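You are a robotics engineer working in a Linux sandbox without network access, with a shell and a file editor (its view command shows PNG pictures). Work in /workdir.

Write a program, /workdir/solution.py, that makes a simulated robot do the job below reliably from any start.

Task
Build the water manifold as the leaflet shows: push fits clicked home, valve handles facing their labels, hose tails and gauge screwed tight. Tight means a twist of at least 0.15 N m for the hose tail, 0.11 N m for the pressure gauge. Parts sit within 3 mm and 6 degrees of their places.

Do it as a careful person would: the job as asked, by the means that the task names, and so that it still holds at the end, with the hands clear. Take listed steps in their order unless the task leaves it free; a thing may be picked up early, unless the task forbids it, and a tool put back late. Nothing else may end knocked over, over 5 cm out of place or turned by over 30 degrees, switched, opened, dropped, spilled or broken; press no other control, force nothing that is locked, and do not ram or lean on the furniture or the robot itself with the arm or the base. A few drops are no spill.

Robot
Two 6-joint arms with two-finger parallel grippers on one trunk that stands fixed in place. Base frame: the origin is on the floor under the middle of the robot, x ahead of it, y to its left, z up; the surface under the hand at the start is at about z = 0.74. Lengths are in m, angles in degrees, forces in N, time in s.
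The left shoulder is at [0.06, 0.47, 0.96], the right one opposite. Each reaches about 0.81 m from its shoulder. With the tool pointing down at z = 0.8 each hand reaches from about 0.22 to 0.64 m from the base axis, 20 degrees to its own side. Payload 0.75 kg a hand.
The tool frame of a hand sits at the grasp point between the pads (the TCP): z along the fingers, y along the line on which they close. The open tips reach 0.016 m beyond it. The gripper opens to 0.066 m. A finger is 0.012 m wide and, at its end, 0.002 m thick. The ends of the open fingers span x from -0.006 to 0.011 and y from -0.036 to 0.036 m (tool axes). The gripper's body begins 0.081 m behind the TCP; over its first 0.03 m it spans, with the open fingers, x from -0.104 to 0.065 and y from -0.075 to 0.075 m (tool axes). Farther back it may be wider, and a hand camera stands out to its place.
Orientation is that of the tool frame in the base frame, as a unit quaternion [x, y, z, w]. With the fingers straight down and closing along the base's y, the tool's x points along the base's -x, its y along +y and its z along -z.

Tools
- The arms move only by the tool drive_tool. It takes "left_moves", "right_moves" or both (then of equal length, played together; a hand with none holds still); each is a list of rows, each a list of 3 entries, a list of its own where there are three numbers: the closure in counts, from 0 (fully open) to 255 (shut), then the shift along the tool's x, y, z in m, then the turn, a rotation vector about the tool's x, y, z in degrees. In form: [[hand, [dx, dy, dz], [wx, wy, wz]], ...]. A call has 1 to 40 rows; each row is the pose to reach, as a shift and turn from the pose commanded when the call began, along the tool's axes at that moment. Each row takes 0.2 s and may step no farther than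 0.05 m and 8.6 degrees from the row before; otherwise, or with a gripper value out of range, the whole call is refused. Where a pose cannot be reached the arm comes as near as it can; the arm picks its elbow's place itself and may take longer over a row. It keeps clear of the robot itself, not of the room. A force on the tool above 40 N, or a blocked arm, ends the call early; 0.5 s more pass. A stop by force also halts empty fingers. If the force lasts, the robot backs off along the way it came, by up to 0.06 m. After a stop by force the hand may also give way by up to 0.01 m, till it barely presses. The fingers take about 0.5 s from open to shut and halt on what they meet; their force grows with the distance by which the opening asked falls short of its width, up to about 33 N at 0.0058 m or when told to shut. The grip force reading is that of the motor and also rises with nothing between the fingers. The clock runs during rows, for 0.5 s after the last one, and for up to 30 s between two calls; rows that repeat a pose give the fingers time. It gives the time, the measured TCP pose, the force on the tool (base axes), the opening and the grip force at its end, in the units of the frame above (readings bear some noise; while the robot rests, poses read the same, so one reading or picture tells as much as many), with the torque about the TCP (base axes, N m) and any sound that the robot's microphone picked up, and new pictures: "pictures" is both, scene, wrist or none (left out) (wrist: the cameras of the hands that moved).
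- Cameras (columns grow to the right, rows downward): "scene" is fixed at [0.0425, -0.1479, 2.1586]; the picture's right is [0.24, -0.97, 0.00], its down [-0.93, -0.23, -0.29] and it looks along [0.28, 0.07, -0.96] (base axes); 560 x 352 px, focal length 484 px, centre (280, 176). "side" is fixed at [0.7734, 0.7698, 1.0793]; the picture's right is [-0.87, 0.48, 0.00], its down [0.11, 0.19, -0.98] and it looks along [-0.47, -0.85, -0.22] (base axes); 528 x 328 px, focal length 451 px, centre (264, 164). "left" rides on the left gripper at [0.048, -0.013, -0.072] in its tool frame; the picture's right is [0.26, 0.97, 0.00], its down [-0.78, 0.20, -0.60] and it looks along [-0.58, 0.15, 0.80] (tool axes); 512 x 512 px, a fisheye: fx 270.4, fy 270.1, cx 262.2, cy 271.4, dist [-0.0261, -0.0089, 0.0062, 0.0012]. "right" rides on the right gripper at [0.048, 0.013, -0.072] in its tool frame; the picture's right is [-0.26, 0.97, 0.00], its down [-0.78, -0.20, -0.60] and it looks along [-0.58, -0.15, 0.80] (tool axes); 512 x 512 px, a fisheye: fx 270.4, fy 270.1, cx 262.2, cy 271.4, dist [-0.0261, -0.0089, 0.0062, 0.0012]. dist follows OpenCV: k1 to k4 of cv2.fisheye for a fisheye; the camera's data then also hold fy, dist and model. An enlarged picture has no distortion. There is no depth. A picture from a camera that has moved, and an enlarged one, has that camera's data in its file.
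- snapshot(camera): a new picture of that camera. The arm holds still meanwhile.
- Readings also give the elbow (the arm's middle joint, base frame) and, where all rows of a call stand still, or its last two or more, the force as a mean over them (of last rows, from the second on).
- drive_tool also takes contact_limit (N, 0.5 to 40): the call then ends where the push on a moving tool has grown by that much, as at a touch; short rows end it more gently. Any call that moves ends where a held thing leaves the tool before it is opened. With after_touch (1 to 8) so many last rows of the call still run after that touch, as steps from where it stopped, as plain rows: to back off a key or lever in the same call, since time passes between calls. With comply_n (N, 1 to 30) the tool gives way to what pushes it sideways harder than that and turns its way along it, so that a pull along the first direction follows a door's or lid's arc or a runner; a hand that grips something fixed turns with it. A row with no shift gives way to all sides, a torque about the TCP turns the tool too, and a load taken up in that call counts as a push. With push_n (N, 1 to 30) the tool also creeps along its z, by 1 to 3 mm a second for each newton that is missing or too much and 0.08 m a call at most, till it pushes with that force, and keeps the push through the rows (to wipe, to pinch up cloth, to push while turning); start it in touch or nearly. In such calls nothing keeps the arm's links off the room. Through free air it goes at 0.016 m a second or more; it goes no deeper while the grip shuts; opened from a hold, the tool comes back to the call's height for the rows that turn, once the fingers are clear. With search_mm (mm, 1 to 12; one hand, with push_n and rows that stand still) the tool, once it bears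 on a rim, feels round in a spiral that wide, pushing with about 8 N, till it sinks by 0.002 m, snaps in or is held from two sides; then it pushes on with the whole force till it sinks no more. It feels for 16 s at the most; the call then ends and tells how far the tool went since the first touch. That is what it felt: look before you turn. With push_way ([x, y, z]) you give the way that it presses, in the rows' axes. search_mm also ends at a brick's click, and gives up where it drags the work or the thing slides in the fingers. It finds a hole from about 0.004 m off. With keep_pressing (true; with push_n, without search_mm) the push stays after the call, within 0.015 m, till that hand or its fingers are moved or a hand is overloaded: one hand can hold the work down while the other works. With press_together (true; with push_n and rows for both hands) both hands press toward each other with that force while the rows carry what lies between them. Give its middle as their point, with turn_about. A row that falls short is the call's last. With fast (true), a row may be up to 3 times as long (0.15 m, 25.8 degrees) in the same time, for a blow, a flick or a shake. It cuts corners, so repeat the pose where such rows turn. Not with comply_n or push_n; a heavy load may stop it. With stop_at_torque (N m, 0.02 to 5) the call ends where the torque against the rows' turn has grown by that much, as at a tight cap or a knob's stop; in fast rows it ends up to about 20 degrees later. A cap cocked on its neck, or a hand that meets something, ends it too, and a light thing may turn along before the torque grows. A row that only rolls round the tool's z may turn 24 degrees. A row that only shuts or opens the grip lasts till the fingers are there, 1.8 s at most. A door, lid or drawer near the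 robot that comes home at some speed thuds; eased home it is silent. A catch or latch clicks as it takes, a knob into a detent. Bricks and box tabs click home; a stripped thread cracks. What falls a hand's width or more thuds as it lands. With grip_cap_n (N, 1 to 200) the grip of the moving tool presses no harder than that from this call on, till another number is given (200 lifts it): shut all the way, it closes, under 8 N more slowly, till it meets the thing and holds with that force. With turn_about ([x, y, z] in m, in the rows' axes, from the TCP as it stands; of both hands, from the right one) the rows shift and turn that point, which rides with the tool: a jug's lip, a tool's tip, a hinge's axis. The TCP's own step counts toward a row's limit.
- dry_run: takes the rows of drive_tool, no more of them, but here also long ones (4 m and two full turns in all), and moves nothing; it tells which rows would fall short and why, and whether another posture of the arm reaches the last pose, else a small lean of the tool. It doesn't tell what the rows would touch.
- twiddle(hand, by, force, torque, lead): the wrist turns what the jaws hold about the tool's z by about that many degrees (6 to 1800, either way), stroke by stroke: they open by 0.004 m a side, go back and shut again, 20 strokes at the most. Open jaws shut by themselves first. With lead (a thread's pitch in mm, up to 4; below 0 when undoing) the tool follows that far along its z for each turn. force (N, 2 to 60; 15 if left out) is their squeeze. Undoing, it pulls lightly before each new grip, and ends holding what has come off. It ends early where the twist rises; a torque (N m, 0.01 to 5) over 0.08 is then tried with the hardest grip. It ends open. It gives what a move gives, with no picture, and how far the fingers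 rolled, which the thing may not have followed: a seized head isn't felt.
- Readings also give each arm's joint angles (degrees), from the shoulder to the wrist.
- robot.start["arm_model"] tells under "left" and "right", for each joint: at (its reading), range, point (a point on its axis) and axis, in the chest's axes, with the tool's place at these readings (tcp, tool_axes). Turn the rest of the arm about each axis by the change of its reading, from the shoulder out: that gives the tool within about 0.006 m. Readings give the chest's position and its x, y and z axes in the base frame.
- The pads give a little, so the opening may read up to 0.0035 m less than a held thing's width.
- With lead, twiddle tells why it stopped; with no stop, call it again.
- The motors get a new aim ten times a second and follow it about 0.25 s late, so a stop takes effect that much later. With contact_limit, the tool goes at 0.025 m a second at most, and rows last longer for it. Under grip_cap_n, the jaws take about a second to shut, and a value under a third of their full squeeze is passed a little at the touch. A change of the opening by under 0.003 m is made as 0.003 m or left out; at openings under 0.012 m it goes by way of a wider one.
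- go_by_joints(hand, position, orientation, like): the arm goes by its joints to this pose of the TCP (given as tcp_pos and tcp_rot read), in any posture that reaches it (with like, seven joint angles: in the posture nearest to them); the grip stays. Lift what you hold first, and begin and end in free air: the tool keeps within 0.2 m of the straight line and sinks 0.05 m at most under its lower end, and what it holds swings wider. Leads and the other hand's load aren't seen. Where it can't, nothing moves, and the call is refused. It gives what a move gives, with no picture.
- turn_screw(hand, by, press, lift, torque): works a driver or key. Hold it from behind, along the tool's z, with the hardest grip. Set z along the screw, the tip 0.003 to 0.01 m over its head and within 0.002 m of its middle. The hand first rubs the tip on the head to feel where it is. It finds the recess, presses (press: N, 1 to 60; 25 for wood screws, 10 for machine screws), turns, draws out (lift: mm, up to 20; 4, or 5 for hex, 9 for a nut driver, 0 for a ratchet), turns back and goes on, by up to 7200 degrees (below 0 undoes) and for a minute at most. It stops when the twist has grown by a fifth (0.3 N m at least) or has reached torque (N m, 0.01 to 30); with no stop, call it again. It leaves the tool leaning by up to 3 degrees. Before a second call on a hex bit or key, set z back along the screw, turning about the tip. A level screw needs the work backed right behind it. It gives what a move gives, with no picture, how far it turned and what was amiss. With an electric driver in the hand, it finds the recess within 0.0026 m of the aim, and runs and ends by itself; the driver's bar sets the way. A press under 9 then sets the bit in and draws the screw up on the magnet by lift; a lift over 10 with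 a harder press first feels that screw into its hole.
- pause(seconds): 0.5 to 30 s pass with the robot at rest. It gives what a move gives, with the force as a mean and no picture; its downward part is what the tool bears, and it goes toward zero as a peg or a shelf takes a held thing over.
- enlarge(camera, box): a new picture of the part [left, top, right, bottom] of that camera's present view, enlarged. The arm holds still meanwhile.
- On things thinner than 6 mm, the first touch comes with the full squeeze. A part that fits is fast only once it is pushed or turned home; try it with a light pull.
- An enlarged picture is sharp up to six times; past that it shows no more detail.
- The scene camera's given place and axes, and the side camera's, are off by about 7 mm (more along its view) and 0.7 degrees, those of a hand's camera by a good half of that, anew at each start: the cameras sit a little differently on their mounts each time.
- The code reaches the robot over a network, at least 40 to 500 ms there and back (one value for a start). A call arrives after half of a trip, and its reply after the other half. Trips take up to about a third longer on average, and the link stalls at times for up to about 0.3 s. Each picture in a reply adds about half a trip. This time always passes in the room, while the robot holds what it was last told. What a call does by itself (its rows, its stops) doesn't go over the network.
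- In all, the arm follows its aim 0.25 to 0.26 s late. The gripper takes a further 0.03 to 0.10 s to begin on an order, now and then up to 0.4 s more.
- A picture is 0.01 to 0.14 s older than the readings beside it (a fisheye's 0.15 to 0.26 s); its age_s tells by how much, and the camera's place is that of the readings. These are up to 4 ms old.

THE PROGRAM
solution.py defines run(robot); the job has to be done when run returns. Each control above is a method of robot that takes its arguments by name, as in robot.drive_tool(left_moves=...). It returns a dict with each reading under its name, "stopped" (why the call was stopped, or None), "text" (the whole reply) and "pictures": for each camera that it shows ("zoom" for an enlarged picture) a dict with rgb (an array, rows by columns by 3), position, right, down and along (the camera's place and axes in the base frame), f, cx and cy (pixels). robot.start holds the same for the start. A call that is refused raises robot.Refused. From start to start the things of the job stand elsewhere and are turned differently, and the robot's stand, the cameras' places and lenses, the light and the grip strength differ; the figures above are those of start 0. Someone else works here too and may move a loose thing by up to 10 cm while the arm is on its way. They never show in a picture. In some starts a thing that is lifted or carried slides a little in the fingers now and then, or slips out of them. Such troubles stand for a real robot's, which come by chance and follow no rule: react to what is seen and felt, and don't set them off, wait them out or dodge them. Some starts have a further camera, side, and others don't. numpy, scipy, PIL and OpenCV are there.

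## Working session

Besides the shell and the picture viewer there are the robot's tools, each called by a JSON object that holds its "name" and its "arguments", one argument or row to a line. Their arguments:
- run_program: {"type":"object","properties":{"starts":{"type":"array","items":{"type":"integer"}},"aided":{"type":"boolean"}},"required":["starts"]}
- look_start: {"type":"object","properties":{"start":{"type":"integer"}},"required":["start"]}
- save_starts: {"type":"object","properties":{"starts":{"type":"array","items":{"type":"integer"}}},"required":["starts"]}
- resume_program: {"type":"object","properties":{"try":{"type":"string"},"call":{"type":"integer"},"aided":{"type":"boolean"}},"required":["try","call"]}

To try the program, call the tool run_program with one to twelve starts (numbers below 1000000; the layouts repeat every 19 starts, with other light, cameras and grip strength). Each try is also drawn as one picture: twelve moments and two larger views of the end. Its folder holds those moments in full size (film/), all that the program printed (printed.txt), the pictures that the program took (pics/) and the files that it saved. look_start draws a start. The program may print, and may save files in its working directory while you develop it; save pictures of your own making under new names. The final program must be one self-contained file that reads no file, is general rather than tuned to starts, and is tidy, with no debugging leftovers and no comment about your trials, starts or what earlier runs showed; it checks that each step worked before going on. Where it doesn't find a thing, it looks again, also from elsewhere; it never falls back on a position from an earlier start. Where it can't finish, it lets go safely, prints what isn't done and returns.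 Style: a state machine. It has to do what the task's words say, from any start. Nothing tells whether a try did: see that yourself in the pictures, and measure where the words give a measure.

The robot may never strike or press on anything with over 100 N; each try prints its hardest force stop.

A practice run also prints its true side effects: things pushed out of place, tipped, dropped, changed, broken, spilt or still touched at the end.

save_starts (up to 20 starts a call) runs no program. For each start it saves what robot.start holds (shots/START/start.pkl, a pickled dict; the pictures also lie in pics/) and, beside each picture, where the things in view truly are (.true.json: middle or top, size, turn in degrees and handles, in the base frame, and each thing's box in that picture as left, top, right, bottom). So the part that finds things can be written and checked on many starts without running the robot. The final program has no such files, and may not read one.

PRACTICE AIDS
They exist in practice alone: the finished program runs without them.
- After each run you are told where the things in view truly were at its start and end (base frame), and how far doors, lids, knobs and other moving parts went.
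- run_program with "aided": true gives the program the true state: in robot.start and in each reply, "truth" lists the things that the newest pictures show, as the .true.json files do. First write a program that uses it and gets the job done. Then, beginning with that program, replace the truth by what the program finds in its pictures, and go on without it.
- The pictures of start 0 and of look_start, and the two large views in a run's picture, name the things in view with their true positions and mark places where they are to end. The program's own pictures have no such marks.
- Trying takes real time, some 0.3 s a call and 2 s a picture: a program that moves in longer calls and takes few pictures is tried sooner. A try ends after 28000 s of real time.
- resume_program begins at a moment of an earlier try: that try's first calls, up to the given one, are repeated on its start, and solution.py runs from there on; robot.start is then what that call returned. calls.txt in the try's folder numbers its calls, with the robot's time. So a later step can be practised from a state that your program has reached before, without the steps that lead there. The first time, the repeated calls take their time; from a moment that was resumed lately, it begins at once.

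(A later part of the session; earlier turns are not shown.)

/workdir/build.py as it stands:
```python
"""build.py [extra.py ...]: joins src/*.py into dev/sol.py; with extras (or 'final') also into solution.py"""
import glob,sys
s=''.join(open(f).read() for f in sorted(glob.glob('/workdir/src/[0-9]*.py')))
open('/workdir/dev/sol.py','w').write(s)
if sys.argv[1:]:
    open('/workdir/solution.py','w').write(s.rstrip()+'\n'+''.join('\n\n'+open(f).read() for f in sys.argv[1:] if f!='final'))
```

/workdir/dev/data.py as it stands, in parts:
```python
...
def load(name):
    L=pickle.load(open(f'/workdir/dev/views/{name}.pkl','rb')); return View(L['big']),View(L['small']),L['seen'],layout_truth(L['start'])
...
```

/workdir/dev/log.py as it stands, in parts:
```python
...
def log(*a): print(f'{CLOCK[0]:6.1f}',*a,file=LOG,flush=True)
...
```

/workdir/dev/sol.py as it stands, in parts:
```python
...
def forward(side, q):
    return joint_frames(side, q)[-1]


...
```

```bash
cd /workdir; cat dev/x5.py dev/x6.py dev/x7.py dev/t18.py dev/t33.py dev/world.py dev/truth.py dev/t30.py; cat dev/lg.sh dev/pick.py
```

```text
def setup(robot):
    import truth,t18
    arms=[Arm(robot,s,shift(0.49,0,0.74)) for s in('left','right')]
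    for a in arms: a.go(PARKED)
    rep=robot.snapshot(camera='scene'); view=View(rep['pictures']['scene']); seen=find_board(view); B=level_board(view,seen)
    big=stitched_view(robot,'scene',view,seen)
    plan=Planner(arms); H=Hands(robot,arms,plan); plan.leaflet=[Block(shift(0.19,0,0)@ry(28)@shift(0.01,0,0.15),[0.01,0.34,0.15])]
    tr=robot.start['truth']; TB=truth.true_board(tr); own={k.name:k for k in KINDS}
    tr=rep['truth']
    for x in tr:
        if x['name'] in truth.NAMES:
            k=own[truth.NAMES[x['name']].name]; hs=t18.hyps(x,TB)
            sc=[refine([big],k.solids,seen@T,spread(1,2,shift(*k.middle)),[(BOARD,seen),(TABLE,seen)],pitch=3) for T in hs]
            plan.parts.append(Part(k,tidy(k,hs[int(np.argmax([f.share for f in sc]))])))
    for a,s in zip(arms,(1,-1)):
        a.board=B
        H.travel(a,a.joints(shift(-0.12,s*0.2,0.16)@tool_turn(-s*20,15),False)); H.find_mount(a); H.look(a)
        for T in (shift(-0.03,s*0.1,0.17)@tool_turn(-s*10,45),shift(-0.05,s*0.2,0.15)@tool_turn(-s*70,25)):
            q=a.joints(T,False)
            if np.isfinite(joint_cost(q)): H.travel(a,q); H.look(a)
        log(a.side,a.offsets.round(2),(a.board-TB)[:3,3]*1000)
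        H.travel(a,PARKED)
    G={key:(own[k.name],T) for key,(k,T) in t18.goals().items()}
    return arms,plan,H,G,TB

def tell(reply,TB,part,what=''):
    import truth
    for x in reply.get('truth',[]):
        if x['name']=='manifold pipe' or (x['name'] in truth.NAMES and norm(apply(inv(TB),x['centre'])-part.middle)<0.06):
            what+=f" | {x['name'].split()[-1]} {(apply(inv(TB),x['centre'])*1000).round()} y{x['yaw']} t{x.get('tilt')}"
    log('  truth',what)
def see_standing(H,arm,part,goal):
    view=H.look(arm); moved=H.seen_shift(arm,view,part.middle); close=H.close_up(arm,view,part.middle,part.kind.size+0.006)
    T,f=H.fit(arm,[close],part,moved@upright_to(part.T,shift(*goal[:2,3],part.T[2,3])),spread([0.7,0.7,2.5],[0.7,0.7,5]))
    T=inv(moved)@T; log('  standing',round(f.share,2),(T-goal)[:3,3]*1000,heading(T[:3,0]).round(1))
    part.T=upright_to(T,shift(*goal[:2,3],T[2,3]))
def insert(H,arm,goal,TB):
    part=H.held; k=part.kind; height=k.seat-0.0045*(k is WASHER)
    place,opening=H.offer(arm,goal,height); state(arm,H,place,'offered'); arm.heard=''
    fit=k.family in('riser','valve','adaptor')
    arm.line(shift(z=max(height-0.007,0) if k is not GAUGE else height-0.003)@place@inv(H.in_hand),pace=0.003); state(arm,H,place,'lowered')
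    for F in (6,12,18,24,30,34,38) if fit else () if k is WASHER else (2,4,6):
        H.push(arm,place,F)
        if 'snap' in arm.heard: break
    H.ease(arm); state(arm,H,place,'eased')
    H.let_go(arm,opening,'laid'); tell(arm.reply,TB,part); see_standing(H,arm,part,goal)
    if 'snap' in arm.heard: part.state='fast'; part.T=upright_to(part.T,goal)
    elif fit: log('NO SNAP')
    if k is WASHER:
        tool=place@inv(H.in_hand); top=shift(*place[:2,3],place[2,3]-0.0045+k.length)
        tool=top@pose(tool[:3,:3],(0,0,0))@shift(-0.004,0,-0.016)
        arm.grip(0.017); arm.line(shift(z=0.012)@tool); H.in_hand=inv(tool)@top; arm.settle(np.zeros(3),tool[:3,3]+[0,0,0.008],MM,2)
        arm.line(shift(z=0.002)@tool,pace=0.003)
        for F in (3,8,14,20): H.push(arm,top,F)
        arm.line(shift(z=0.01)@tool); arm.line(backed_off(shift(z=0.01)@tool),hold=2,pictures='wrist'); tell(arm.reply,TB,part); see_standing(H,arm,part,goal)
def turn_valve(H,part,TB,goal,test=False):
    for n in range(4):
        ang=-wrap(heading(part.T[:3,0]))
        if abs(ang)<2.5: break
        arm,T,tool,width,opening,a=H.take_standing(part,ang); T0=part.T; part.T=T
        H.clasp(arm,part,tool,width); part.T=T0; state(arm,H,T,'gripped')
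        got=H.swing(arm,T,tool,0,a,wrench=H.bearing_down(arm,T,2)); state(arm,H,T@rz(a),f'turned {a:.0f} {got:.0f}')
        if test and abs(a)>40:
            test=False; s=np.sign(a)
            for lim in (0.15,0.2,0.25,0.3,0.4):
                H.ease(arm); t0=arm.torque[2]; g0=got
                got=H.swing(arm,T,tool,got,a-s*30,wrench=H.bearing_down(arm,T,2),stop_at_torque=lim); log('   LIMIT',lim,bool(arm.reply['stopped']),round(got-g0),t0.round(2),arm.torque[2].round(2))
                got=H.swing(arm,T,tool,got,a,wrench=H.bearing_down(arm,T,2))
        H.ease(arm); H.let_go(arm,opening,'fast'); part.T=upright_to(part.T,goal); tell(arm.reply,TB,part); see_standing(H,arm,part,goal); part.T=upright_to(part.T,goal)
def screw(H,part,TB,limit,goal):
    arm,T,tool,width,opening,a=H.take_standing(part,-1080); total=0; stops=0; T0=part.T
    while total<2000 and stops<2:
        part.T=T; H.clasp(arm,part,tool,width); t0=arm.torque[2]
        got=H.swing(arm,T,tool,0,a,wrench=H.bearing_down(arm,T,3),stop_at_torque=limit); D=inv(T)@arm.tool()@inv(tool)@T
        total-=got; stops+=bool(arm.reply['stopped'])
        msg=f'total {total:.0f} got {got:.0f} d{(D[:3,3]*1000).round(1)} tz {t0:.2f} {arm.torque[2]:.2f} F {arm.force.round()} op {arm.opening}'
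        H.held=None; arm.grip(opening,200)
        d=shift(z=got/360*0.0014); T=d@T; tool=d@tool; T0=d@T0
        H.swing(arm,T,tool,got,0,hold=1,pictures='wrist'); tell(arm.reply,TB,part,msg)
    part.T=T0; arm.line(backed_off(arm.tool()),pace=0.014,hold=2,pictures='wrist'); see_standing(H,arm,part,goal)
def run(robot):
    import traceback,truth
    t0=time.process_time(); arms,plan,H,G,TB=setup(robot); done={}
    try:
      for n,key in enumerate([(0,0),(1,0),(2,0),(3,0),(0,1),(1,1),(2,1),(0,2),(1,2),(2,2),(2,3),(1,3),(0,3)]):
        k,goal=G[key]; c=[p for p in plan.parts if p.kind is k and p.state=='loose']
        if not c or (key[1] and (key[0],key[1]-1-(k is TAIL)) not in done): continue
        p=min(c,key=lambda p:norm(p.middle-goal[:3,3]))
        arm=None
        try:
            for leg in range(3):
                cost,arm,place=plan.route(p,goal); log('==',k.name,round(cost,1),arm and arm.side,place is goal)
                if arm is None: break
                H.make_room(arm); H.pick(arm,p,place,place is goal)
                if place is goal:
                    insert(H,arm,goal,TB); done[key]=p
                    if k.family=='valve': turn_valve(H,p,TB,goal,True)
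                    if k is WASHER: p.blocks=lambda:[]
                    if k in(TAIL,GAUGE): screw(H,p,TB,0.15,goal)
                    break
                H.set_down(arm,place)
        except Trouble as e:
            log('TROUBLE',e); p.state='lost'
            for arm in arms:
                if np.abs(arm.q-PARKED).max()>5:
                    H.held=None; arm.grip(0.06,200); arm.line(backed_off(arm.tool())); H.travel(arm,PARKED)
      for a in arms: H.travel(a,PARKED)
    except Exception: log(traceback.format_exc())
    log('cpu',time.process_time()-t0); wrap_up()
def setup(robot):
    import truth,t18
    arms=[Arm(robot,s,shift(0.49,0,0.74)) for s in('left','right')]
    for a in arms: a.go(PARKED)
    rep=robot.snapshot(camera='scene'); view=View(rep['pictures']['scene']); seen=find_board(view); B=level_board(view,seen)
    big=stitched_view(robot,'scene',view,seen)
    plan=Planner(arms); H=Hands(robot,arms,plan); plan.leaflet=[Block(shift(0.19,0,0)@ry(28)@shift(0.01,0,0.15),[0.01,0.34,0.15])]
    tr=robot.start['truth']; TB=truth.true_board(tr); own={k.name:k for k in KINDS}
    tr=rep['truth']
    for x in tr:
        if x['name'] in truth.NAMES:
            k=own[truth.NAMES[x['name']].name]; hs=t18.hyps(x,TB)
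            sc=[refine([big],k.solids,seen@T,spread(1,2,shift(*k.middle)),[(BOARD,seen),(TABLE,seen)],pitch=3) for T in hs]
            plan.parts.append(Part(k,tidy(k,hs[int(np.argmax([f.share for f in sc]))])))
    for a,s in zip(arms,(1,-1)):
        a.board=B
        H.travel(a,a.joints(shift(-0.12,s*0.2,0.16)@tool_turn(-s*20,15),False)); H.find_mount(a); H.look(a)
        for T in (shift(-0.03,s*0.1,0.17)@tool_turn(-s*10,45),shift(-0.05,s*0.2,0.15)@tool_turn(-s*70,25)):
            q=a.joints(T,False)
            if np.isfinite(joint_cost(q)): H.travel(a,q); H.look(a)
        log(a.side,a.offsets.round(2),(a.board-TB)[:3,3]*1000)
        H.travel(a,PARKED)
    G={key:(own[k.name],T) for key,(k,T) in t18.goals().items()}
    return arms,plan,H,G,TB

def tell(reply,TB,part,what=''):
    import truth
    for x in reply.get('truth',[]):
        if x['name']=='manifold pipe' or (x['name'] in truth.NAMES and norm(apply(inv(TB),x['centre'])-part.middle)<0.06):
            what+=f" | {x['name'].split()[-1]} {(apply(inv(TB),x['centre'])*1000).round()} y{x['yaw']} t{x.get('tilt')}"
    log('  truth',what)
def see_standing(H,arm,part,goal):
    view=H.look(arm); moved=H.seen_shift(arm,view,part.middle); close=H.close_up(arm,view,part.middle,part.kind.size+0.006)
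    T,f=H.fit(arm,[close],part,moved@upright_to(part.T,shift(*goal[:2,3],part.T[2,3])),spread([0.7,0.7,2.5],[0.7,0.7,5]))
    T=inv(moved)@T; log('  standing',round(f.share,2),(T-goal)[:3,3]*1000,heading(T[:3,0]).round(1))
    part.T=upright_to(T,shift(*goal[:2,3],T[2,3]))
def insert(H,arm,goal,TB):
    part=H.held; k=part.kind; height=k.seat-0.0045*(k is WASHER)
    place,opening=H.offer(arm,goal,height); state(arm,H,place,'offered'); arm.heard=''
    fit=k.family in('riser','valve','adaptor')
    arm.line(shift(z=max(height-0.007,0) if k is not GAUGE else height-0.003)@place@inv(H.in_hand),pace=0.003); state(arm,H,place,'lowered')
    for F in (6,12,18,24,30,34,38) if fit else () if k is WASHER else (2,4,6):
        H.push(arm,place,F)
        if 'snap' in arm.heard: break
    H.ease(arm); state(arm,H,place,'eased')
    H.let_go(arm,opening,'laid'); tell(arm.reply,TB,part); see_standing(H,arm,part,goal)
    if 'snap' in arm.heard: part.state='fast'; part.T=upright_to(part.T,goal)
    elif fit: log('NO SNAP')

def stroke(H,part,TB,goal,ang,F,lim=None,tag='',steps=None):
    arm,T,tool,width,opening,a=H.take_standing(part,ang); T0=part.T; part.T=T
    H.clasp(arm,part,tool,width); part.T=T0
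    if F>5:
        for f in (F/2,F): arm.follow([arm.joints(shift(z=-0.001)@tool)],hold=1,wrench=H.bearing_down(arm,T,f))
        tool=shift(z=-0.001)@tool
    t0=arm.torque[2]; f0=arm.force[2]; got=0
    if steps:
        for g in np.arange(steps,abs(a)+1,steps)*np.sign(a):
            got=H.swing(arm,T,tool,g-steps*np.sign(a),g,wrench=H.bearing_down(arm,T,F),hold=2,pictures='wrist')
            tell(arm.reply,TB,part,f'step {g:.0f} got {got:.1f} tz {arm.torque[2]:.2f} Fz {arm.force[2]:.0f} q6 {(arm.command-arm.q)[5]:.2f}')
    else: got=H.swing(arm,T,tool,0,a,wrench=H.bearing_down(arm,T,F),**({'stop_at_torque':lim} if lim else {}))
    stopped=bool(arm.reply['stopped']); msg=f'{tag} F{F} lim {lim} stop {stopped} got {got:.0f}/{a:.0f} tz {t0:.2f} {arm.torque[2]:.2f} Fz {f0:.0f} {arm.force[2]:.0f} q6 {(arm.command-arm.q)[5]:.2f}'
    if not stopped: H.ease(arm)
    H.held=None; arm.grip(opening,200,hold=1); arm.line(backed_off(arm.tool()),pace=0.014,hold=2,pictures='wrist'); tell(arm.reply,TB,part,msg)
    return stopped,got
def run(robot):
    import traceback,truth
    arms,plan,H,G,TB=setup(robot); done={}
    try:
      for n,key in enumerate([(0,0),(0,1),(0,2),(0,3)]):
        k,goal=G[key]; c=[p for p in plan.parts if p.kind is k and p.state=='loose']
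        p=min(c,key=lambda p:plan.route(p,goal)[0])
        for leg in range(5):
            cost,arm,place=plan.route(p,goal); log('==',k.name,round(cost,1),arm and arm.side,place is goal)
            try: H.make_room(arm); H.pick(arm,p,place,place is goal)
            except Trouble as e: log('TROUBLE',e); continue
            if place is goal: insert(H,arm,goal,TB); break
            H.set_down(arm,place)
        plan.grips[k].blind=0.2*plan.grips[k].lean[:,None]
        if k is WASHER: p.blocks=lambda:[]
        if k.family=='valve':
            def turn(*a,**o):
                r=stroke(H,p,TB,goal,*a,**o); p.T=p.T@rz(r[1]); see_standing(H,H.last,p,goal); p.T=upright_to(p.T,goal); return r[0]
            H.last=arms[0]
            for _ in range(3):
                ang=-wrap(heading(p.T[:3,0]))
                if abs(ang)>15: turn(ang,2)
            for F in (2,22):
                for lim in (0.12,0.15,0.18,0.21,0.25,0.3,0.36):
                    if not turn(-np.sign(heading(p.T[:3,0]))*30,F,lim,'valve'): break
            turn(-np.sign(heading(p.T[:3,0]))*30,2,steps=3)
            turn(-wrap(heading(p.T[:3,0])),2)
        if k is TAIL:
            total=0
            while total<1040:
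                s,got=stroke(H,p,TB,goal,-min(1050-total,720),3,tag=f'total {total:.0f}'); total-=got; p.T=shift(z=got/360*0.0019)@p.T
            stroke(H,p,TB,goal,-105,3,steps=5)
            stroke(H,p,TB,goal,-30,22,steps=5)
            stroke(H,p,TB,goal,60,3,steps=5)
      for a in arms: H.travel(a,PARKED)
    except Exception: log(traceback.format_exc())
    wrap_up()
def run(robot):
    arms=[Arm(robot,s,shift(0.49,0,0.74)) for s in('left','right')]
    for a in arms: a.go(PARKED); log(a.q)
    rep=robot.snapshot(camera='scene'); view=View(rep['pictures']['scene']); seen=find_board(view)
    big=stitched_view(robot,'scene',view,seen)
    pickle.dump(dict(truth=rep['truth']),open('log.pkl','wb'))
from truth import *
import time,sys
def hyps(x,B):
    k=NAMES[x['name']]; out=[]
    for az in ((x['yaw']+90,x['yaw']-90) if x['tilt']>5 else [0]):
        for roll in ((0,) if k.is_round else (116,-116) if x['tilt']>20 else np.arange(0,360,20)):
            R=rz(az)@ry(x['tilt'])@rz(roll); out.append(inv(B)@shift(*(x['centre']-apply(R,true_mid(k))))@R)
    return out
def goals():
    G={}
    for i,y in enumerate(SOCKET_Y):
        T=shift(SOCKET_X*MM,y*MM,SOCKET_TOP*MM); st=[RISERS[i],VALVES[i],WASHER,TAIL] if i<3 else [ADAPTOR,GAUGE]
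        for n,k in enumerate(st):
            T=T@shift(z=-k.seat); G[i,n]=(k,T@shift(z=0.0045*(k is WASHER))); T=T@shift(z=k.length)
    return G
class R: pass
def fake(s):
    r=R(); r.start=pickle.load(open(f'/workdir/shots/{s}/start.pkl','rb')); return r
if __name__=='__main__':
  G=goals(); order=[(0,0),(1,0),(2,0),(3,0),(0,1),(1,1),(2,1),(0,2),(1,2),(2,2),(2,3),(1,3),(0,3),(3,1)]
  for s in map(int,sys.argv[1:]):
    tr=things(s); B=true_board(tr); arms=[Arm(fake(s),side,B) for side in('left','right')]
    t=time.time(); plan=Planner(arms); plan.leaflet=[Block(shift(0.19,0,0)@ry(28)@shift(0.01,0,0.15),[0.01,0.34,0.15])]
    rng=np.random.default_rng(s)
    for x in tr:
        if x['name'] in NAMES: h=hyps(x,B); plan.parts.append(Part(NAMES[x['name']],h[rng.integers(len(h))]))
    print('start',s,B[:2,3],len(plan.parts),round(time.time()-t,1))
    for key in order:
        k,goal=G[key]; c=[p for p in plan.parts if p.kind is k and p.state=='loose']
        if not c: continue
        p=min(c,key=lambda p:norm(p.middle-goal[:3,3])); line=f'{k.name:16}{(p.middle*1000).round()} '
        for leg in range(4):
            t=time.time(); cost,arm,place=plan.route(p,goal)
            if arm is None: line+=' NONE'; break
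            g=plan.grip(arm,p,place,place is goal)
            if g is None: line+=" NOGRIP"; break
            ih=inv(g[0])@p.T; pl=plan.placing(arm,p,ih,g[2],place,place is goal)
            line+=f' | {arm.side[0]} c{cost:.1f} lean{angle_between(ih[:3,2],[0,0,-1]):.0f} {"goal" if place is goal else "up" if place[2,2]>.9 else "lie"}{"" if pl else "!"} {time.time()-t:.1f}s'
            p.T=place
            if place is goal: break
        if arm and g and pl and k.family in('valve','tail','gauge'):
            p.T=pl[0]@ih; p.state='laid'
            for n in range(4):
                ang=-wrap(heading(p.T[:3,0])) if k.family=='valve' else -1080
                if abs(ang)<2: break
                st=plan.stroke(p,ang)
                if st is None: line+=' NOSTROKE'; break
                line+=f' [{ang:.0f}: {st[0].side[0]} lean{angle_between(st[1][:3,2],[0,0,-1]):.0f} w{st[3]*1000:.0f} {st[5]:.0f}]'; p.T=p.T@rz(st[5])
                if k.is_round: break
        p.T=goal; p.state='fast'; print(line)
from world import *
import sys
G=t18.goals()
for s in range(int(sys.argv[1]),19,2):
    arms,plan=world(s); parts=list(plan.parts); out=[]
    stacks=[Part(k,T) for k,T in G.values()]
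    for p in parts:
        res=[]
        for others in (parts,[p],[p]+stacks):
            plan.parts=others; b=plan.obstacles(p)
            res.append(min(plan.pick_costs(a,p.kind,[p.T],b).min() for a in arms))
        if max(res)>7: out.append(f'   {p.kind.name:16}{(p.middle*1000).round()} base{apply(arms[0].board,p.middle)[:2].round(2)} az{heading(p.T[:3,2]):.0f} tilt{angle_between(p.T[:3,2],[0,0,1]):.0f} '+' '.join(f'{r:.1f}' for r in res))
    print(s,arms[0].board[:2,3],'\n'+'\n'.join(out),flush=True)
from truth import *
import t18,sol
sol.log=lambda *a:None
WORLDS=pickle.load(open('/workdir/dev/worlds.pkl','rb')); OWN={k.name:k for k in KINDS}
def leaflet_blocks(L): return [box((0,30),(-215,215),(-10,305)).moved(L)]
PL={}
def world(s):
    w=WORLDS[s]; arms=[Arm(t18.fake(s),side,w['B']) for side in('left','right')]
    plan=PL.setdefault(0,None) or Planner(arms); PL[0]=plan; plan.arms=arms; plan.leaflet=leaflet_blocks(w['L']); plan.parts=[Part(OWN[n],T) for n,T in w['parts']]
    for a in arms: a.q=PARKED.copy()
    return arms,plan
from sol import *
import json,glob,pickle
np.set_printoptions(suppress=True,linewidth=200,precision=2)
NAMES={'short riser pipe':RISERS[0],'medium riser pipe':RISERS[1],'long riser pipe':RISERS[2],'red valve':VALVES[0],'blue valve':VALVES[1],'yellow valve':VALVES[2],'gauge adaptor':ADAPTOR,'strainer washer':WASHER,'hose tail':TAIL,'pressure gauge':GAUGE}
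def things(s): return json.load(open(glob.glob(f'/workdir/shots/{s%19}/pics/*scene*.true.json')[0]))['things']
def true_board(t):
    c=[x for x in t if x['name']=='manifold pipe'][0]['centre']; return shift(c[0],c[1],0.74)
def true_mid(k): return k.middle-[0.008*(not k.is_round),0,0]
def guesses(x,B,azs=None):
    k=NAMES[x['name']]; out=[]
    if azs is None: azs=np.arange(0,360,15) if x['tilt']>5 else [0]
    for az in azs:
        for roll in ((0,) if k.is_round else (116,-116,90,-90,70,-70,150,-150,0) if x['tilt']>20 else np.arange(0,360,20)):
            R=rz(az)@ry(x['tilt'])@rz(roll); out.append(inv(B)@shift(*(x['centre']-apply(R,true_mid(k))))@R)
    return out
def draw(view,items,others=(),scale=1,gamma=0.7,im=None):
    if im is None: im=cv2.resize((255*(view.rgb/255.)**gamma).astype(np.uint8),None,fx=scale,fy=scale,interpolation=cv2.INTER_CUBIC)
    for solids,T,col in items:
        e=Edges(view,solids,T,others)
        for p in view.project(apply(T,e.points)): cv2.circle(im,(int((p[0]*scale-.5)*16),int((p[1]*scale-.5)*16)),12,col,-1,cv2.LINE_AA,4)
    return im
def sheet(ims,cols,path='/workdir/pics/a.png',scale=1):
    h=max(i.shape[0] for i in ims); w=max(i.shape[1] for i in ims)
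    ims=[np.pad(i,((0,h-i.shape[0]),(0,w-i.shape[1]),(0,0))) for i in ims]
    while len(ims)%cols: ims.append(ims[0]*0)
    m=np.vstack([np.hstack(ims[i:i+cols]) for i in range(0,len(ims),cols)])
    if scale!=1: m=cv2.resize(m,None,fx=scale,fy=scale,interpolation=cv2.INTER_AREA)
    cv2.imwrite(path,m[...,::-1])
def label(im,t):
    cv2.putText(im,t,(4,16),0,0.5,(0,0,0),3); cv2.putText(im,t,(4,16),0,0.5,(255,255,0),1); return im
"""worlds.pkl: what the detector finds in one view of each layout"""
from data import *
import sol,sys
sol.log=lambda *a:None
use=dict(zip(range(19),'1007 1008 2 1010 4 5 6 2002 8 1016 2005 2006 2007 1020 2009 2010 1023 1024 2013'.split()))
W={}
for s in range(int(sys.argv[1]),19,2):
    big,small,seen,tr=load(use[s]); B=true_board(tr); seen=refine([big],BOARD,seen,spread(2,0.2),[(TABLE,seen)],pitch=6).T
    ev=Evidence(big,seen,[(BOARD+TRIM,seen),(TABLE,seen)]); L=ev.leaflet(); ev.explain([cuboid(*LEAFLET,'paper')],L)
    ps=ev.parts([k for k in KINDS for _ in range(k.count)]); out=[]
    for p in ps:
        c=[(norm(apply(inv(B),x['centre'])-apply(p.T,true_mid(p.kind))),x['tilt']) for x in tr if x['name'] in NAMES and NAMES[x['name']].name==p.kind.name]
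        d,t=min(c) if c else (9,0); a=angle_between(p.T[:3,2],[0,0,1])
        if d>0.004 or abs(a-t)>8: out.append(f'{p.kind.name} {d*1000:.0f}mm {a:.0f}/{t:.0f} alt{len(p.others)}')
    print(s,len(ps),B[:2,3],(L[:2,3]*1000).round(),out,flush=True); W[s]=dict(B=B,L=L,parts=[(p.kind.name,p.T) for p in ps],view=use[s])
pickle.dump(W,open(f'/tmp/w{sys.argv[1]}.pkl','wb'))
#!/bin/bash
# lg.sh run from to [pattern]: a run's log between two times
awk -v a=$2 -v b=$3 '$1>=a && $1<=b' /workdir/runs/$1/log.txt | grep -v "joints allow" | grep -E "${4:-.}" | sed -E 's/\| pipe \[[^]]*46.\] y-90.0 t0//; s/ +/ /g; s/\[ /[/g; s/\. / /g; s/\.\]/]/g' | cut -c1-${5:-170}
"""pick.py run cols scale name... : a sheet of some of a run's pictures"""
import sys,cv2,numpy as np,glob
run=sys.argv[1]; cols=int(sys.argv[2]); sc=float(sys.argv[3]); ims=[]
for n in sys.argv[4:]:
    f=glob.glob(f'/workdir/runs/{run}/pics/{int(n):03d}_*.png')[0] if n.isdigit() else f'/workdir/runs/{run}/{n}'
    im=cv2.imread(f); im=(255*(im/255.)**0.6).astype(np.uint8); cv2.putText(im,n,(4,22),0,0.8,(0,255,255),2); ims.append(im)
h=max(i.shape[0] for i in ims); w=max(i.shape[1] for i in ims)
ims=[np.pad(i,((0,h-i.shape[0]),(0,w-i.shape[1]),(0,0))) for i in ims]
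while len(ims)%cols: ims.append(ims[0]*0)
cv2.imwrite('/workdir/pics/a.png',cv2.resize(np.vstack([np.hstack(ims[i:i+cols]) for i in range(0,len(ims),cols)]),None,fx=sc,fy=sc,interpolation=cv2.INTER_AREA))
```

View /workdir/start0/pics/000_side.png

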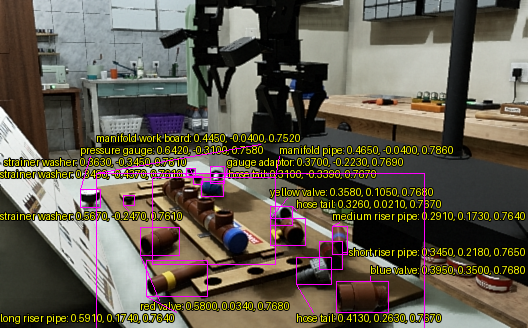

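```bash
cd /workdir; ls runs | tail -40 | tr '\n' ' '; ls runs/021* | head -30; nproc; free -m; df -h /workdir | tail -1
```

```text
012_start1012 012_start1013 012_start1016 012_start1020 012_start1023 012_start1024 012_start1026 013_start1 013_start2 013_start3 014_start1 014_start2 014_start3 015_start2 015_start3 016_start2 016_start3 017_start2 018_start2 018_start3 018_start4 018_start5 018_start8 019_start2 019_start3 019_start5 019_start6 019_start9 020_start2 020_start21 020_start9 021_start2 021_start40 022_start2002 022_start2005 022_start2006 022_start2007 022_start2009 022_start2010 022_start2013 runs/021_start2:
calls.pkl
calls.txt
film
film.png
fits.png
log.txt
pics
printed.txt
solution.py

runs/021_start40:
calls.pkl
calls.txt
film
film.png
fits.png
log.txt
pics
printed.txt
solution.py
2
               total        used        free      shared  buff/cache   available
Mem:            3984         275        3790          13          86        3709
Swap:              0           0           0
/dev/vda        252G  3.5G   78G   5% /
```

```bash
cd /workdir; bash dev/lg.sh 020_start2 0 260 . 150 | head -120
```

```text
 16.3 left [-0.18 -0.44 -0.06 -0.02 0.34 3.77] [1.6 2.87 3.23]
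 29.1 right [0.32 -0.17 -0.18 1 0.48 -0.91] [-4.46 4.6 1.16]
 31.2 == red riser 2.4 left True
 35.7 flip 0.77 0.7
 35.7 locate red riser 0.77 [0.8 -0.9 1.4] [-0.5 1.1 -0 ]
 39.6 reach miss [-0.9 -0.5 -0.4] [0.04 0.3 -0.07 0 0.02 -0.03]
 40.9 pick red riser left width 0.025 0.0235 33.2
 42.5 held red riser 0.89 262 [0.5 0.2 0.7] [0 1.4 -1.6]
 42.5 REFUSED 3 left [16 49 60 -2 75 -34] [65 42 71 -85 93 107] it found no way there; nothing moved
 49.5 held red riser 0.9 152 [0.2 -0 -0.4] [-0 0.4 0.1]
 49.5 shift 0.73 620 [-0.7 -0.7 -0.8]
 52.3 offered [-0.3 -0.5 20.6] [0.2 -0.1 0.2] F [-2.2 6.6 2.3] T [-0.04 0.09 -0.05]
 53.8 lowered [0.6 -1.4 16 ] [0.3 -0 -0.2] F [-7.6 8.9 8.8] T [0.1 0.15 0.07]
 54.8 push 6 [0.6 -1.2 15.9] [0.1 -0.4 -0.3] F [-2.9 1.6 10.8] T [0.1 -0.03 -0.07]
 55.8 push 12 [0.5 -1.2 15.9] [0.1 -0.4 -0.3] F [-2.4 2.5 14 ] T [0.1 -0.19 -0.04]
 56.9 push 18 [-1.7 -0.2 2 ] [-1.1 1.3 -0.1] F [4.2 -4.4 2.6] T [-0.07 -0.27 0 ]
 57.9 TEXT heard: snap
 57.9 push 24 [-0.5 -0.5 -0 ] [-0.5 0 -0 ] F [-2.5 4.8 18.3] T [-0.13 -0.02 -0.44]
 58.8 eased [-0.8 -0.7 0.1] [-0.5 -0 0 ] F [0.4 0.8 -0.1] T [-0.13 0.12 -0.41]
 61.9 truth | pipe [12 128 89] y164.0 t0 
 61.9 shift 0.68 756 [-2.1 -1.1 -0.5]
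 61.9 standing 0.86 [0.35 0.02 -0.01] 30.0
 61.9 == red valve 6.1 left True
 71.7 locate red valve 0.77 [0.8 -0.3 0.1] [0.2 -3 -0.3]
 76.4 reach miss [-1.4 2.1 -0.7] [-0.33 0.19 -0.21 0.07 -0.14 -0.07]
 78.2 pick red valve left width 0.039 0.0368 33.1
 79.8 held red valve 0.59 394 [1.9 0.2 0.6] [0.4 1.5 0.2]
 86.8 held red valve 0.95 204 [0 0.1 0.1] [-0.3 -1.1 -0.3]
 86.8 shift 0.89 745 [-0.7 -0.2 -0.1]
 90.2 offered [0.5 -0.6 19.3] [-0.1 0.2 -0.2] F [-3.2 7 1 ] T [-0.05 0.03 -0.09]
 91.4 lowered [0.3 0.1 13.3] [-0.3 -0.4 0.3] F [-1.3 4.1 2 ] T [-0.02 -0.02 -0.05]
 92.5 push 6 [0.4 0.3 11.1] [-0.1 0.1 0 ] F [1.6 -4 6.5] T [0.07 -0.05 0.1 ]
 93.5 push 12 [0.5 0.2 10.9] [-0.4 -0.2 0.1] F [-0.1 1.4 8 ] T [0.13 -0.12 0.01]
 94.6 push 18 [0.2 0.3 5.8] [-0.3 0.3 -0.1] F [-1.3 4.1 7.3] T [0.04 -0.16 0.01]
 95.6 push 24 [0.8 0 3.7] [-0.2 0 0.3] F [-2.9 5.9 18.5] T [0.13 -0 -0.07]
 96.7 TEXT heard: snap
 96.7 push 30 [0.7 0.3 -0.6] [-0.1 0.4 0.1] F [0.4 -3.8 20.3] T [0.28 -0.28 0.25]
 97.5 eased [0.4 0.1 -0.3] [-0.1 0.3 -0 ] F [1.4 -5.2 0 ] T [-0.02 0.02 -0.03]
 100.6 truth | pipe [12 128 89] y164.0 t0 | valve [13 136 130] y170.0 t0 
 100.6 shift 0.83 639 [-0.9 -0.7 -0.3]
 100.6 standing 0.93 [0.58 0.36 -0.15] -100.3
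 107.9 shift 0.84 1975 [0.6 0.8 -0.1]
 110.9 reach miss [-0.8 0.2 0.3] [-0.06 0.12 0.12 -0.07 0.11 -0 ]
 110.9 stroke left lean 30.0 w 0.039 a 100.34970062718402 [33 40 71 32 61 -84]
 120.0 truth F2 lim None stop False got 99/100 tz -0.06 -0.19 Fz 2 1 q6 0.95 | pipe [12 128 89] y164.0 t0 | valve [3 128 130] y-91.0 t0 
 120.0 shift 0.78 2207 [-0.8 0.4 0.3]
 120.0 standing 0.59 [-0.13 0.12 -0.06] -99.7
 125.8 shift 0.76 1973 [0.4 0.6 0.1]
 130.5 reach miss [-5.7 -0 -15.5] [0.53 0.94 0.51 -0.08 0.01 0.07]
 130.5 stroke left lean 30.0 w 0.039 a 99.68643256207358 [33 40 71 32 60 -84]
 141.9 truth F2 lim None stop False got 97/100 tz -0.27 -0.30 Fz 25 20 q6 1.65 | pipe [17 123 89] y164.0 t0 | valve [22 115 131] y29.0 t3 
 141.9 shift 0.52 2346 [3.3 -0.3 -2.3]
 141.9 standing 0.47 [0.38 -3.61 3.1 ] -104.6
 147.8 shift 0.35 1794 [0.5 -0.1 0.2]
 152.4 reach miss [1.7 -0.6 2.7] [0.01 0.37 -0.4 -0.01 0.17 0.03]
 152.4 stroke left lean 30.0 w 0.039 a 104.64272604832009 [33 41 68 32 64 -88]
 161.7 truth F2 lim None stop False got 104/105 tz -0.06 -0.21 Fz -0 -1 q6 0.46 | pipe [15 124 89] y164.0 t0 | valve [22 129 131] y133.0 t2 
 161.7 shift 0.57 2244 [1.6 -0.4 -1.3]
 161.7 standing 0.61 [0.04 -1.83 1.87] -101.0
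 167.7 shift 0.59 1656 [1.8 -2.1 -0.7]
 172.1 reach miss [-0.4 -0.1 -2.2] [-0.04 0.14 -0.07 -0.02 0.06 0.01]
 172.1 stroke left lean 58.0 w 0.039 a 30.0 [26 42 80 68 62 -116]
 175.8 STOP stopped in row 5 (left hand): the torque grew by the amount asked; the commanded pose is now the measured one
 178.9 truth valve F2 lim 0.12 stop True got 18/30 tz 0.09 0.20 Fz -0 -0 q6 -6.62 | pipe [16 124 89] y164.0 t0 | valve [18 132 131] y156.0 t2 
 178.9 shift 0.79 1483 [1.3 -1.1 -0.8]
 178.9 standing 0.69 [1.11 -0.73 -0.7 ] -114.9
 183.8 shift 0.66 1502 [1.8 -0.5 0.4]
 188.5 reach miss [-1.2 0.8 0.1] [0.11 -0.06 0.34 -0.05 0.01 0.06]
 188.5 stroke left lean 58.0 w 0.039 a 30.0 [25 50 65 61 76 -115]
 196.2 truth valve F2 lim 0.15 stop False got 30/30 tz 0.02 -0.25 Fz -1 1 q6 -0.25 | pipe [16 124 89] y164.0 t0 | valve [14 132 131] y-175.0 t2 
 196.2 shift 0.76 1420 [1.1 -1.1 -0.6]
 196.2 standing 0.41 [1.19 -0.19 0.53] -107.7
 199.9 shift 0.66 1573 [1.2 -0.4 -0.1]
 202.7 reach miss [0.7 -0.1 0.3] [-0.04 0.19 -0.16 -0.05 0.08 0.01]
 202.7 stroke left lean 58.0 w 0.039 a 30.0 [25 46 73 64 69 -116]
 207.6 STOP stopped in row 2 (left hand): the torque grew by the amount asked; the commanded pose is now the measured one
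 211.1 truth valve F22 lim 0.12 stop True got 2/30 tz -0.00 0.25 Fz 11 -2 q6 -5.97 | pipe [15 124 89] y164.0 t0 | valve [13 132 131] y-173.0 t2 
 211.1 shift 0.78 1337 [0.7 -0.5 -0.3]
 211.1 standing 0.46 [1.47 -0.47 0.73] -103.1
 214.7 shift 0.79 1623 [1.7 -1.6 -0.7]
 218.4 reach miss [-0.5 0.1 1.8] [-0.07 -0.11 -0.17 -0.04 0.12 0 ]
 218.4 stroke left lean 58.0 w 0.039 a 30.0 [26 44 78 67 64 -116]
 223.4 STOP stopped in row 4 (left hand): the torque grew by the amount asked; the commanded pose is now the measured one
 226.7 truth valve F22 lim 0.15 stop True got 15/30 tz -0.02 0.21 Fz 10 -1 q6 -6.09 | pipe [15 124 89] y164.0 t0 | valve [12 132 131] y-158.0 t2 
 226.7 shift 0.8 1408 [1.1 -0.8 -0.4]
 226.7 standing 0.42 [0.61 0.23 0.56] -99.9
 230.4 shift 0.73 1672 [1.5 -1.8 -0.8]
 233.3 reach miss [-0.6 0.1 -1 ] [0.02 0.06 0.03 0.01 -0.11 0.01]
 233.3 stroke left lean 58.0 w 0.039 a 30.0 [26 42 81 69 61 -116]
 243.0 truth valve F22 lim 0.18 stop False got 30/30 tz 0.08 -0.30 Fz 15 11 q6 0.04 | pipe [16 124 89] y164.0 t0 | valve [10 129 130] y-131.0 t0 
 243.0 shift 0.74 1590 [1.4 -0.3 -0.4]
 243.0 standing 0.35 [0.31 -0.09 0.04] -93.2
 246.6 shift 0.65 1730 [1.8 -1.3 -0.8]
 251.2 reach miss [2.2 3.9 0.1] [-0.42 0.03 -0.06 -0.01 -0.12 -0.02]
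 251.2 stroke left lean 58.0 w 0.039 a 30.0 [27 39 87 73 54 -117]
 253.0 Traceback (most recent call last):
```

```bash
cd /workdir; grep -n "STOP" runs/021_start2/log.txt | head -5; cat > dev/t35.py <<'E'
from truth import *
C=pickle.load(open('/workdir/runs/021_start2/calls.pkl','rb'))
L=[float(l.split()[0]) for l in open('/workdir/runs/021_start2/log.txt') if 'STOP' in l]
for t in L[:1]+L[-2:]:
    i=int(np.argmin([abs(c[0]-t) for c in C]))
    for c in C[i-2:i+5]:
        T=forward(c[1],c[3]); A=forward(c[1],c[2])
        print(round(c[0],1),c[1],'prev cmd',(A[:3,3]*1000).round(1),'at',(T[:3,3]*1000).round(1),c[3].round(1),c[4].round(0),c[8])
    print()
E
python build.py; cd dev; OMP_NUM_THREADS=1 python t35.py; sed -n 1,12p ../runs/021_start2/calls.txt | cut -c1-200
```

```text
51: 131.2 STOP stopped in row 3 (left hand): the torque grew by the amount asked; the commanded pose is now the measured one
58: 143.7 STOP stopped in row 3 (left hand): the torque grew by the amount asked; the commanded pose is now the measured one
71: 172.5 STOP stopped in row 2 (left hand): the torque grew by the amount asked; the commanded pose is now the measured one
78: 187.7 STOP stopped in row 3 (left hand): the torque grew by the amount asked; the commanded pose is now the measured one
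85: 203.8 STOP stopped in row 3 (left hand): the torque grew by the amount asked; the commanded pose is now the measured one
128.7 left prev cmd [477.6  82.3 897.2] at [474.6  86.8 874.7] [  42.7   49.    48.2    0.2   82.5 -144.3] [ 2. -2. -2.] 0.0547
130.0 left prev cmd [477.4  85.7 897.7] at [475.   87.3 875. ] [  42.6   48.9   48.2    0.1   82.5 -144.2] [ 4. -4. -0.] 0.0377
131.2 left prev cmd [477.4  85.7 897.7] at [475.1  87.  874.9] [  42.7   49.    48.1   -0.1   82.5 -138.8] [ 3. -4.  3.] 0.0377
132.9 left prev cmd [475.1  87.  874.9] at [474.   86.4 876.7] [  42.8   49.    47.8   -0.    83.  -114.7] [-4.  5. -2.] 0.0547
134.7 left prev cmd [476.1  84.8 880.3] at [473.6  86.4 944.5] [  42.9   47.2   38.1   -0.1   93.5 -115.7] [-5.  5. -2.] 0.0547
136.8 left prev cmd [474.2  84.7 941.1] at [474.4  85.4 925.5] [  42.9   49.    38.4   -0.1   92.6 -107.1] [-1.  1.  0.] 0.0547
137.8 left prev cmd [475.6  85.4 930.6] at [474.4  85.4 924.7] [  42.9   49.    38.5   -0.    92.5 -107.1] [-1.  1.  1.] 0.0547

201.6 left prev cmd [476.6  86.4 878.7] at [474.6  86.9 870.1] [  42.7   49.1   48.9    0.    81.6 -134.3] [ 6. -6.  7.] 0.0377
202.6 left prev cmd [476.5  87.9 877.6] at [474.7  86.8 870.2] [  42.8   49.    49.    -0.1   81.5 -134.4] [ 1. -1. 14.] 0.0377
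203.8 left prev cmd [474.   89.5 862.6] at [474.5  86.6 870.2] [  42.9   49.    49.    -0.2   81.5 -131. ] [-2.  1.  2.] 0.0377
205.4 left prev cmd [474.5  86.6 870.2] at [472.9  88.2 866.9] [  42.9   49.4   48.9   -0.3   82.1 -105.7] [-6.  5. -1.] 0.0547
207.5 left prev cmd [474.2  87.9 862.6] at [473.6  88.  925.5] [  42.9   47.3   41.5   -0.5   90.6 -107. ] [-3.  3. -2.] 0.0547
209.8 left prev cmd [475.   86.7 929.4] at [473.9  87.8 925.7] [  42.7   48.1   40.     0.    91.8 -131.1] [-6.  5.  0.] 0.0547
210.8 left prev cmd [476.2  86.3 933.9] at [474.1  87.9 925.4] [  42.7   48.2   40.     0.    91.8 -131.2] [-6.  6. -1.] 0.0547

216.5 left prev cmd [475.3  84.7 875.2] at [474.6  86.9 870.7] [  42.7   49.2   48.5    0.    82.  -131. ] [-2.  2.  7.] 0.0377
217.5 left prev cmd [475.9  85.4 871.9] at [474.5  86.8 870.5] [  42.8   49.2   48.5   -0.1   82.  -131. ] [-0. -0. 14.] 0.0377
218.7 left prev cmd [473.8  88.4 862.5] at [474.6  86.4 870.7] [  42.9   49.3   48.3   -0.3   82.2 -126.6] [-1.  1.  2.] 0.0377
220.3 left prev cmd [474.6  86.4 870.7] at [474.3  87.6 866.7] [  42.8   50.2   47.5   -0.3   83.1 -102.7] [-4.  5.  2.] 0.055
222.4 left prev cmd [474.3  87.2 862.4] at [476.3  86.3 932.2] [  42.8   49.    37.1   -0.5   93.6 -104.2] [-7.  7. -2.] 0.0547
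224.7 left prev cmd [476.4  85.4 928.5] at [474.5  86.4 924.9] [  42.8   48.1   40.2    0.    91.3 -142.1] [ 8. -8.  0.] 0.0547
225.8 left prev cmd [475.9  86.1 947.2] at [473.6  87.  925.1] [  42.8   48.1   40.2    0.    91.6 -142.3] [-0.  0. -2.] 0.0547

1 1.8 s go_by_joints
2 3.5 s go_by_joints
3 3.6 s snapshot
4 4.0 s enlarge
5 4.2 s enlarge
6 4.4 s enlarge
7 4.5 s enlarge
8 4.7 s enlarge
9 4.9 s enlarge
10 7.9 s go_by_joints
11 9.0 s drive_tool
12 11.1 s go_by_joints
```

```bash
cd /workdir; for r in 021_start2 021_start40; do grep -E "truth (total|step)" runs/$r/log.txt | sed -E 's/\| pipe \[[^]]*\] y[-0-9.]* t[0-9]//g; s/\| washer[^|]*//; s/ +/ /g; s/\[ /[/g; s/\. / /g; s/\.\]/]/g' | tail -48 | cut -c1-150; echo; done; cat runs/021_start2/printed.txt | tail -5; grep -h STOP runs/*/log.txt | sed -E 's/^ *[0-9.]+ //; s/row [0-9]+/row N/; s/[0-9]+(\.[0-9]+)?/N/g; s/left|right/S/g' | sort | uniq -c
```

```text
 260.8 truth step -30 got -29.2 tz 0.10 Fz -5 q6 -0.92 | valve [4 130 131] y-107.0 t1 
 396.6 truth total 0 F3 lim None stop False got -120/-120 tz 0.02 0.03 Fz -1 -0 q6 -0.28 | valve [4 127 131] y-93.0 t1 | tail [12 125 182] y-12.0 t1 
 414.4 truth total 120 F3 lim None stop False got -120/-120 tz -0.06 -0.01 Fz -0 1 q6 -0.36 | valve [3 128 130] y-93.0 t1 | tail [11 128 181] y-132.0 
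 434.1 truth total 240 F3 lim None stop False got -150/-150 tz 0.06 0.03 Fz -0 -1 q6 -0.01 | valve [4 129 131] y-94.0 t2 | tail [13 130 181] y79.0 t2 
 453.1 truth total 390 F3 lim None stop False got -135/-135 tz -0.01 0.09 Fz 0 0 q6 -0.24 | valve [3 128 131] y-95.0 t1 | tail [11 126 180] y-57.0 t1 
 471.7 truth total 524 F3 lim None stop False got -135/-135 tz 0.03 0.07 Fz -0 -0 q6 -0.12 | valve [3 129 130] y-96.0 t1 | tail [11 129 180] y168.0 t1
 489.1 truth total 659 F3 lim None stop False got -135/-135 tz 0.02 0.03 Fz 4 -2 q6 -0.35 | valve [3 128 130] y-96.0 t0 | tail [11 128 179] y33.0 t0 
 506.7 truth total 794 F3 lim None stop False got -135/-135 tz -0.03 0.09 Fz 2 2 q6 -0.34 | valve [3 128 130] y-96.0 t0 | tail [11 128 178] y-101.0 t0
 523.3 truth total 929 F3 lim None stop False got -121/-121 tz -0.01 0.05 Fz 1 -4 q6 -0.27 | valve [3 128 130] y-96.0 t0 | tail [11 127 177] y138.0 t0
 534.1 truth step -5 got -5.3 tz 0.07 Fz 3 q6 0.21 | valve [3 128 130] y-96.0 t1 | tail [12 128 177] y133.0 t1 
 535.5 truth step -10 got -10.1 tz 0.02 Fz 4 q6 -0.02 | valve [3 128 130] y-96.0 t0 | tail [12 128 177] y128.0 t0 
 536.8 truth step -15 got -14.8 tz 0.06 Fz 3 q6 -0.45 | valve [3 128 130] y-96.0 t0 | tail [12 128 177] y123.0 t0 
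 538.1 truth step -20 got -20.0 tz 0.01 Fz 3 q6 -0.25 | valve [3 128 130] y-96.0 t0 | tail [12 128 177] y118.0 t0 
 539.4 truth step -25 got -25.0 tz 0.03 Fz 2 q6 -0.44 | valve [3 128 130] y-96.0 t0 | tail [12 127 177] y113.0 t0 
 540.7 truth step -30 got -29.9 tz 0.09 Fz 2 q6 -0.35 | valve [3 128 130] y-96.0 t0 | tail [12 127 177] y109.0 t0 
 542.0 truth step -35 got -34.9 tz 0.02 Fz 3 q6 -0.46 | valve [3 128 130] y-96.0 t0 | tail [12 127 177] y104.0 t0 
 543.3 truth step -40 got -40.0 tz 0.02 Fz 2 q6 -0.06 | valve [3 128 130] y-96.0 t0 | tail [12 127 177] y99.0 t0 
 544.6 truth step -45 got -45.2 tz 0.01 Fz 3 q6 0.03 | valve [3 128 130] y-96.0 t0 | tail [12 127 177] y94.0 t0 
 545.9 truth step -50 got -49.7 tz 0.04 Fz 1 q6 -0.71 | valve [3 128 130] y-96.0 t0 | tail [12 127 177] y89.0 t0 
 547.2 truth step -55 got -55.0 tz 0.03 Fz 4 q6 -0.27 | valve [3 128 130] y-96.0 t0 | tail [12 127 177] y84.0 t0 
 548.5 truth step -60 got -59.9 tz 0.05 Fz 1 q6 -0.45 | valve [3 128 130] y-96.0 t0 | tail [12 127 177] y79.0 t0 
 549.8 truth step -65 got -64.8 tz 0.02 Fz -0 q6 -0.57 | valve [3 128 130] y-96.0 t0 | tail [12 127 177] y75.0 t0 
 551.1 truth step -70 got -70.3 tz 0.05 Fz 1 q6 0.15 | valve [3 128 130] y-96.0 t0 | tail [11 127 177] y69.0 t0 
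 552.4 truth step -75 got -74.5 tz 0.05 Fz 0 q6 -0.77 | valve [3 128 130] y-96.0 t0 | tail [11 128 177] y65.0 t0 
 553.7 truth step -80 got -79.2 tz 0.18 Fz 0 q6 -1.20 | valve [3 129 130] y-97.0 t0 | tail [11 128 177] y62.0 t0 
 555.1 truth step -85 got -84.8 tz 0.09 Fz 0 q6 -0.58 | valve [3 129 130] y-99.0 t0 | tail [11 127 177] y57.0 t0 
 556.4 truth step -90 got -89.5 tz 0.16 Fz -0 q6 -0.81 | valve [3 129 130] y-102.0 t0 | tail [11 128 177] y53.0 t0 
 557.7 truth step -95 got -94.7 tz 0.06 Fz 0 q6 -0.41 | valve [3 130 130] y-103.0 t1 | tail [11 128 177] y48.0 t1 
 559.0 truth step -100 got -99.7 tz 0.08 Fz 0 q6 -0.45 | valve [3 129 130] y-103.0 t0 | tail [11 128 177] y43.0 t0 
 560.3 truth step -105 got -105.1 tz 0.04 Fz 0 q6 -0.11 | valve [3 129 130] y-103.0 t0 | tail [11 128 177] y37.0 t0 
 577.8 truth step -5 got -4.9 tz 0.06 Fz 12 q6 -0.11 | valve [3 130 130] y-103.0 t1 | tail [12 129 177] y33.0 t1 
 579.1 truth step -10 got -9.0 tz 0.20 Fz 12 q6 -1.34 | valve [3 131 130] y-107.0 t1 | tail [11 129 177] y29.0 t1 
 580.4 truth step -15 got -14.1 tz 0.23 Fz 13 q6 -1.16 | valve [4 131 130] y-112.0 t1 | tail [11 129 177] y24.0 t1 
 581.7 truth step -20 got -19.1 tz 0.19 Fz 16 q6 -1.17 | valve [4 132 130] y-117.0 t0 | tail [12 128 177] y19.0 t0 
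 583.0 truth step -25 got -23.9 tz 0.21 Fz 14 q6 -1.27 | valve [4 133 130] y-121.0 t0 | tail [11 129 177] y15.0 t0 
 584.3 truth step -30 got -28.8 tz 0.22 Fz 14 q6 -1.45 | valve [5 133 130] y-126.0 t0 | tail [11 128 177] y10.0 t0 
 595.9 truth step 5 got 4.7 tz -0.05 Fz -3 q6 0.39 | valve [4 133 130] y-123.0 t1 | tail [10 129 177] y14.0 t1 
 597.2 truth step 10 got 9.8 tz -0.05 Fz 1 q6 0.24 | valve [4 132 130] y-119.0 t1 | tail [10 129 177] y19.0 t1 
 598.5 truth step 15 got 14.6 tz 0.00 Fz -5 q6 0.63 | valve [4 132 131] y-116.0 t1 | tail [10 129 177] y24.0 t1 
 599.8 truth step 20 got 20.0 tz -0.05 Fz 0 q6 0.20 | valve [4 132 131] y-116.0 t1 | tail [10 128 177] y29.0 t1 
 601.1 truth step 25 got 25.0 tz -0.02 Fz 1 q6 0.06 | valve [3 132 130] y-116.0 t1 | tail [10 128 177] y34.0 t1 
 602.4 truth step 30 got 30.0 tz 0.03 Fz 1 q6 0.02 | valve [3 132 130] y-116.0 t1 | tail [10 128 177] y40.0 t1 
 603.7 truth step 35 got 34.8 tz -0.02 Fz 1 q6 0.38 | valve [4 132 130] y-116.0 t1 | tail [10 128 177] y44.0 t1 
 605.0 truth step 40 got 40.1 tz 0.00 Fz 0 q6 0.06 | valve [3 132 130] y-116.0 t1 | tail [10 128 177] y50.0 t1 
 606.3 truth step 45 got 44.9 tz -0.01 Fz 2 q6 0.33 | valve [4 132 130] y-116.0 t1 | tail [10 128 177] y54.0 t1 
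 607.6 truth step 50 got 49.9 tz 0.00 Fz 2 q6 0.35 | valve [4 131 130] y-115.0 t1 | tail [11 128 177] y59.0 t1 
 608.9 truth step 55 got 54.9 tz -0.06 Fz 2 q6 0.29 | valve [4 131 130] y-115.0 t1 | tail [10 128 177] y64.0 t1 
 610.2 truth step 60 got 60.0 tz -0.05 Fz 1 q6 0.26 | valve [4 132 130] y-115.0 t1 | tail [10 128 177] y69.0 t1 

 280.8 truth step -3 got -2.3 tz 0.16 Fz -4 q6 -0.99 | valve [4 125 131] y-73.0 t1 
 282.4 truth step -6 got -5.2 tz 0.18 Fz 0 q6 -1.12 | valve [4 126 131] y-75.0 t1 
 284.1 truth step -9 got -7.9 tz 0.19 Fz -3 q6 -1.29 | valve [5 126 131] y-78.0 t0 
 285.7 truth step -12 got -10.9 tz 0.16 Fz 1 q6 -1.37 | valve [4 126 131] y-81.0 t0 
 287.3 truth step -15 got -14.1 tz 0.16 Fz -0 q6 -1.00 | valve [5 127 131] y-84.0 t0 
 289.0 truth step -18 got -17.0 tz 0.14 Fz -3 q6 -1.30 | valve [4 127 131] y-87.0 t0 
 290.6 truth step -21 got -19.9 tz 0.21 Fz 1 q6 -1.36 | valve [4 128 130] y-90.0 t0 
 292.2 truth step -24 got -22.9 tz 0.15 Fz 1 q6 -1.23 | valve [4 128 130] y-93.0 t0 
 293.8 truth step -27 got -26.1 tz 0.17 Fz -0 q6 -1.08 | valve [4 129 131] y-96.0 t0 
 295.4 truth step -30 got -29.2 tz 0.21 Fz 0 q6 -1.23 | valve [4 129 130] y-99.0 t0 

      2 STOP stopped (S hand): the held thing S the tool; the commanded pose is now the measured one
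      1 STOP stopped in row N (S hand): the force on the tool passed its limit at N N (the readings are from after the stop); the commanded pose is now the measured one
      1 STOP stopped in row N (S hand): the held thing S the tool; the commanded pose is now the measured one
     33 STOP stopped in row N (S hand): the torque grew by the amount asked; the commanded pose is now the measured one
```

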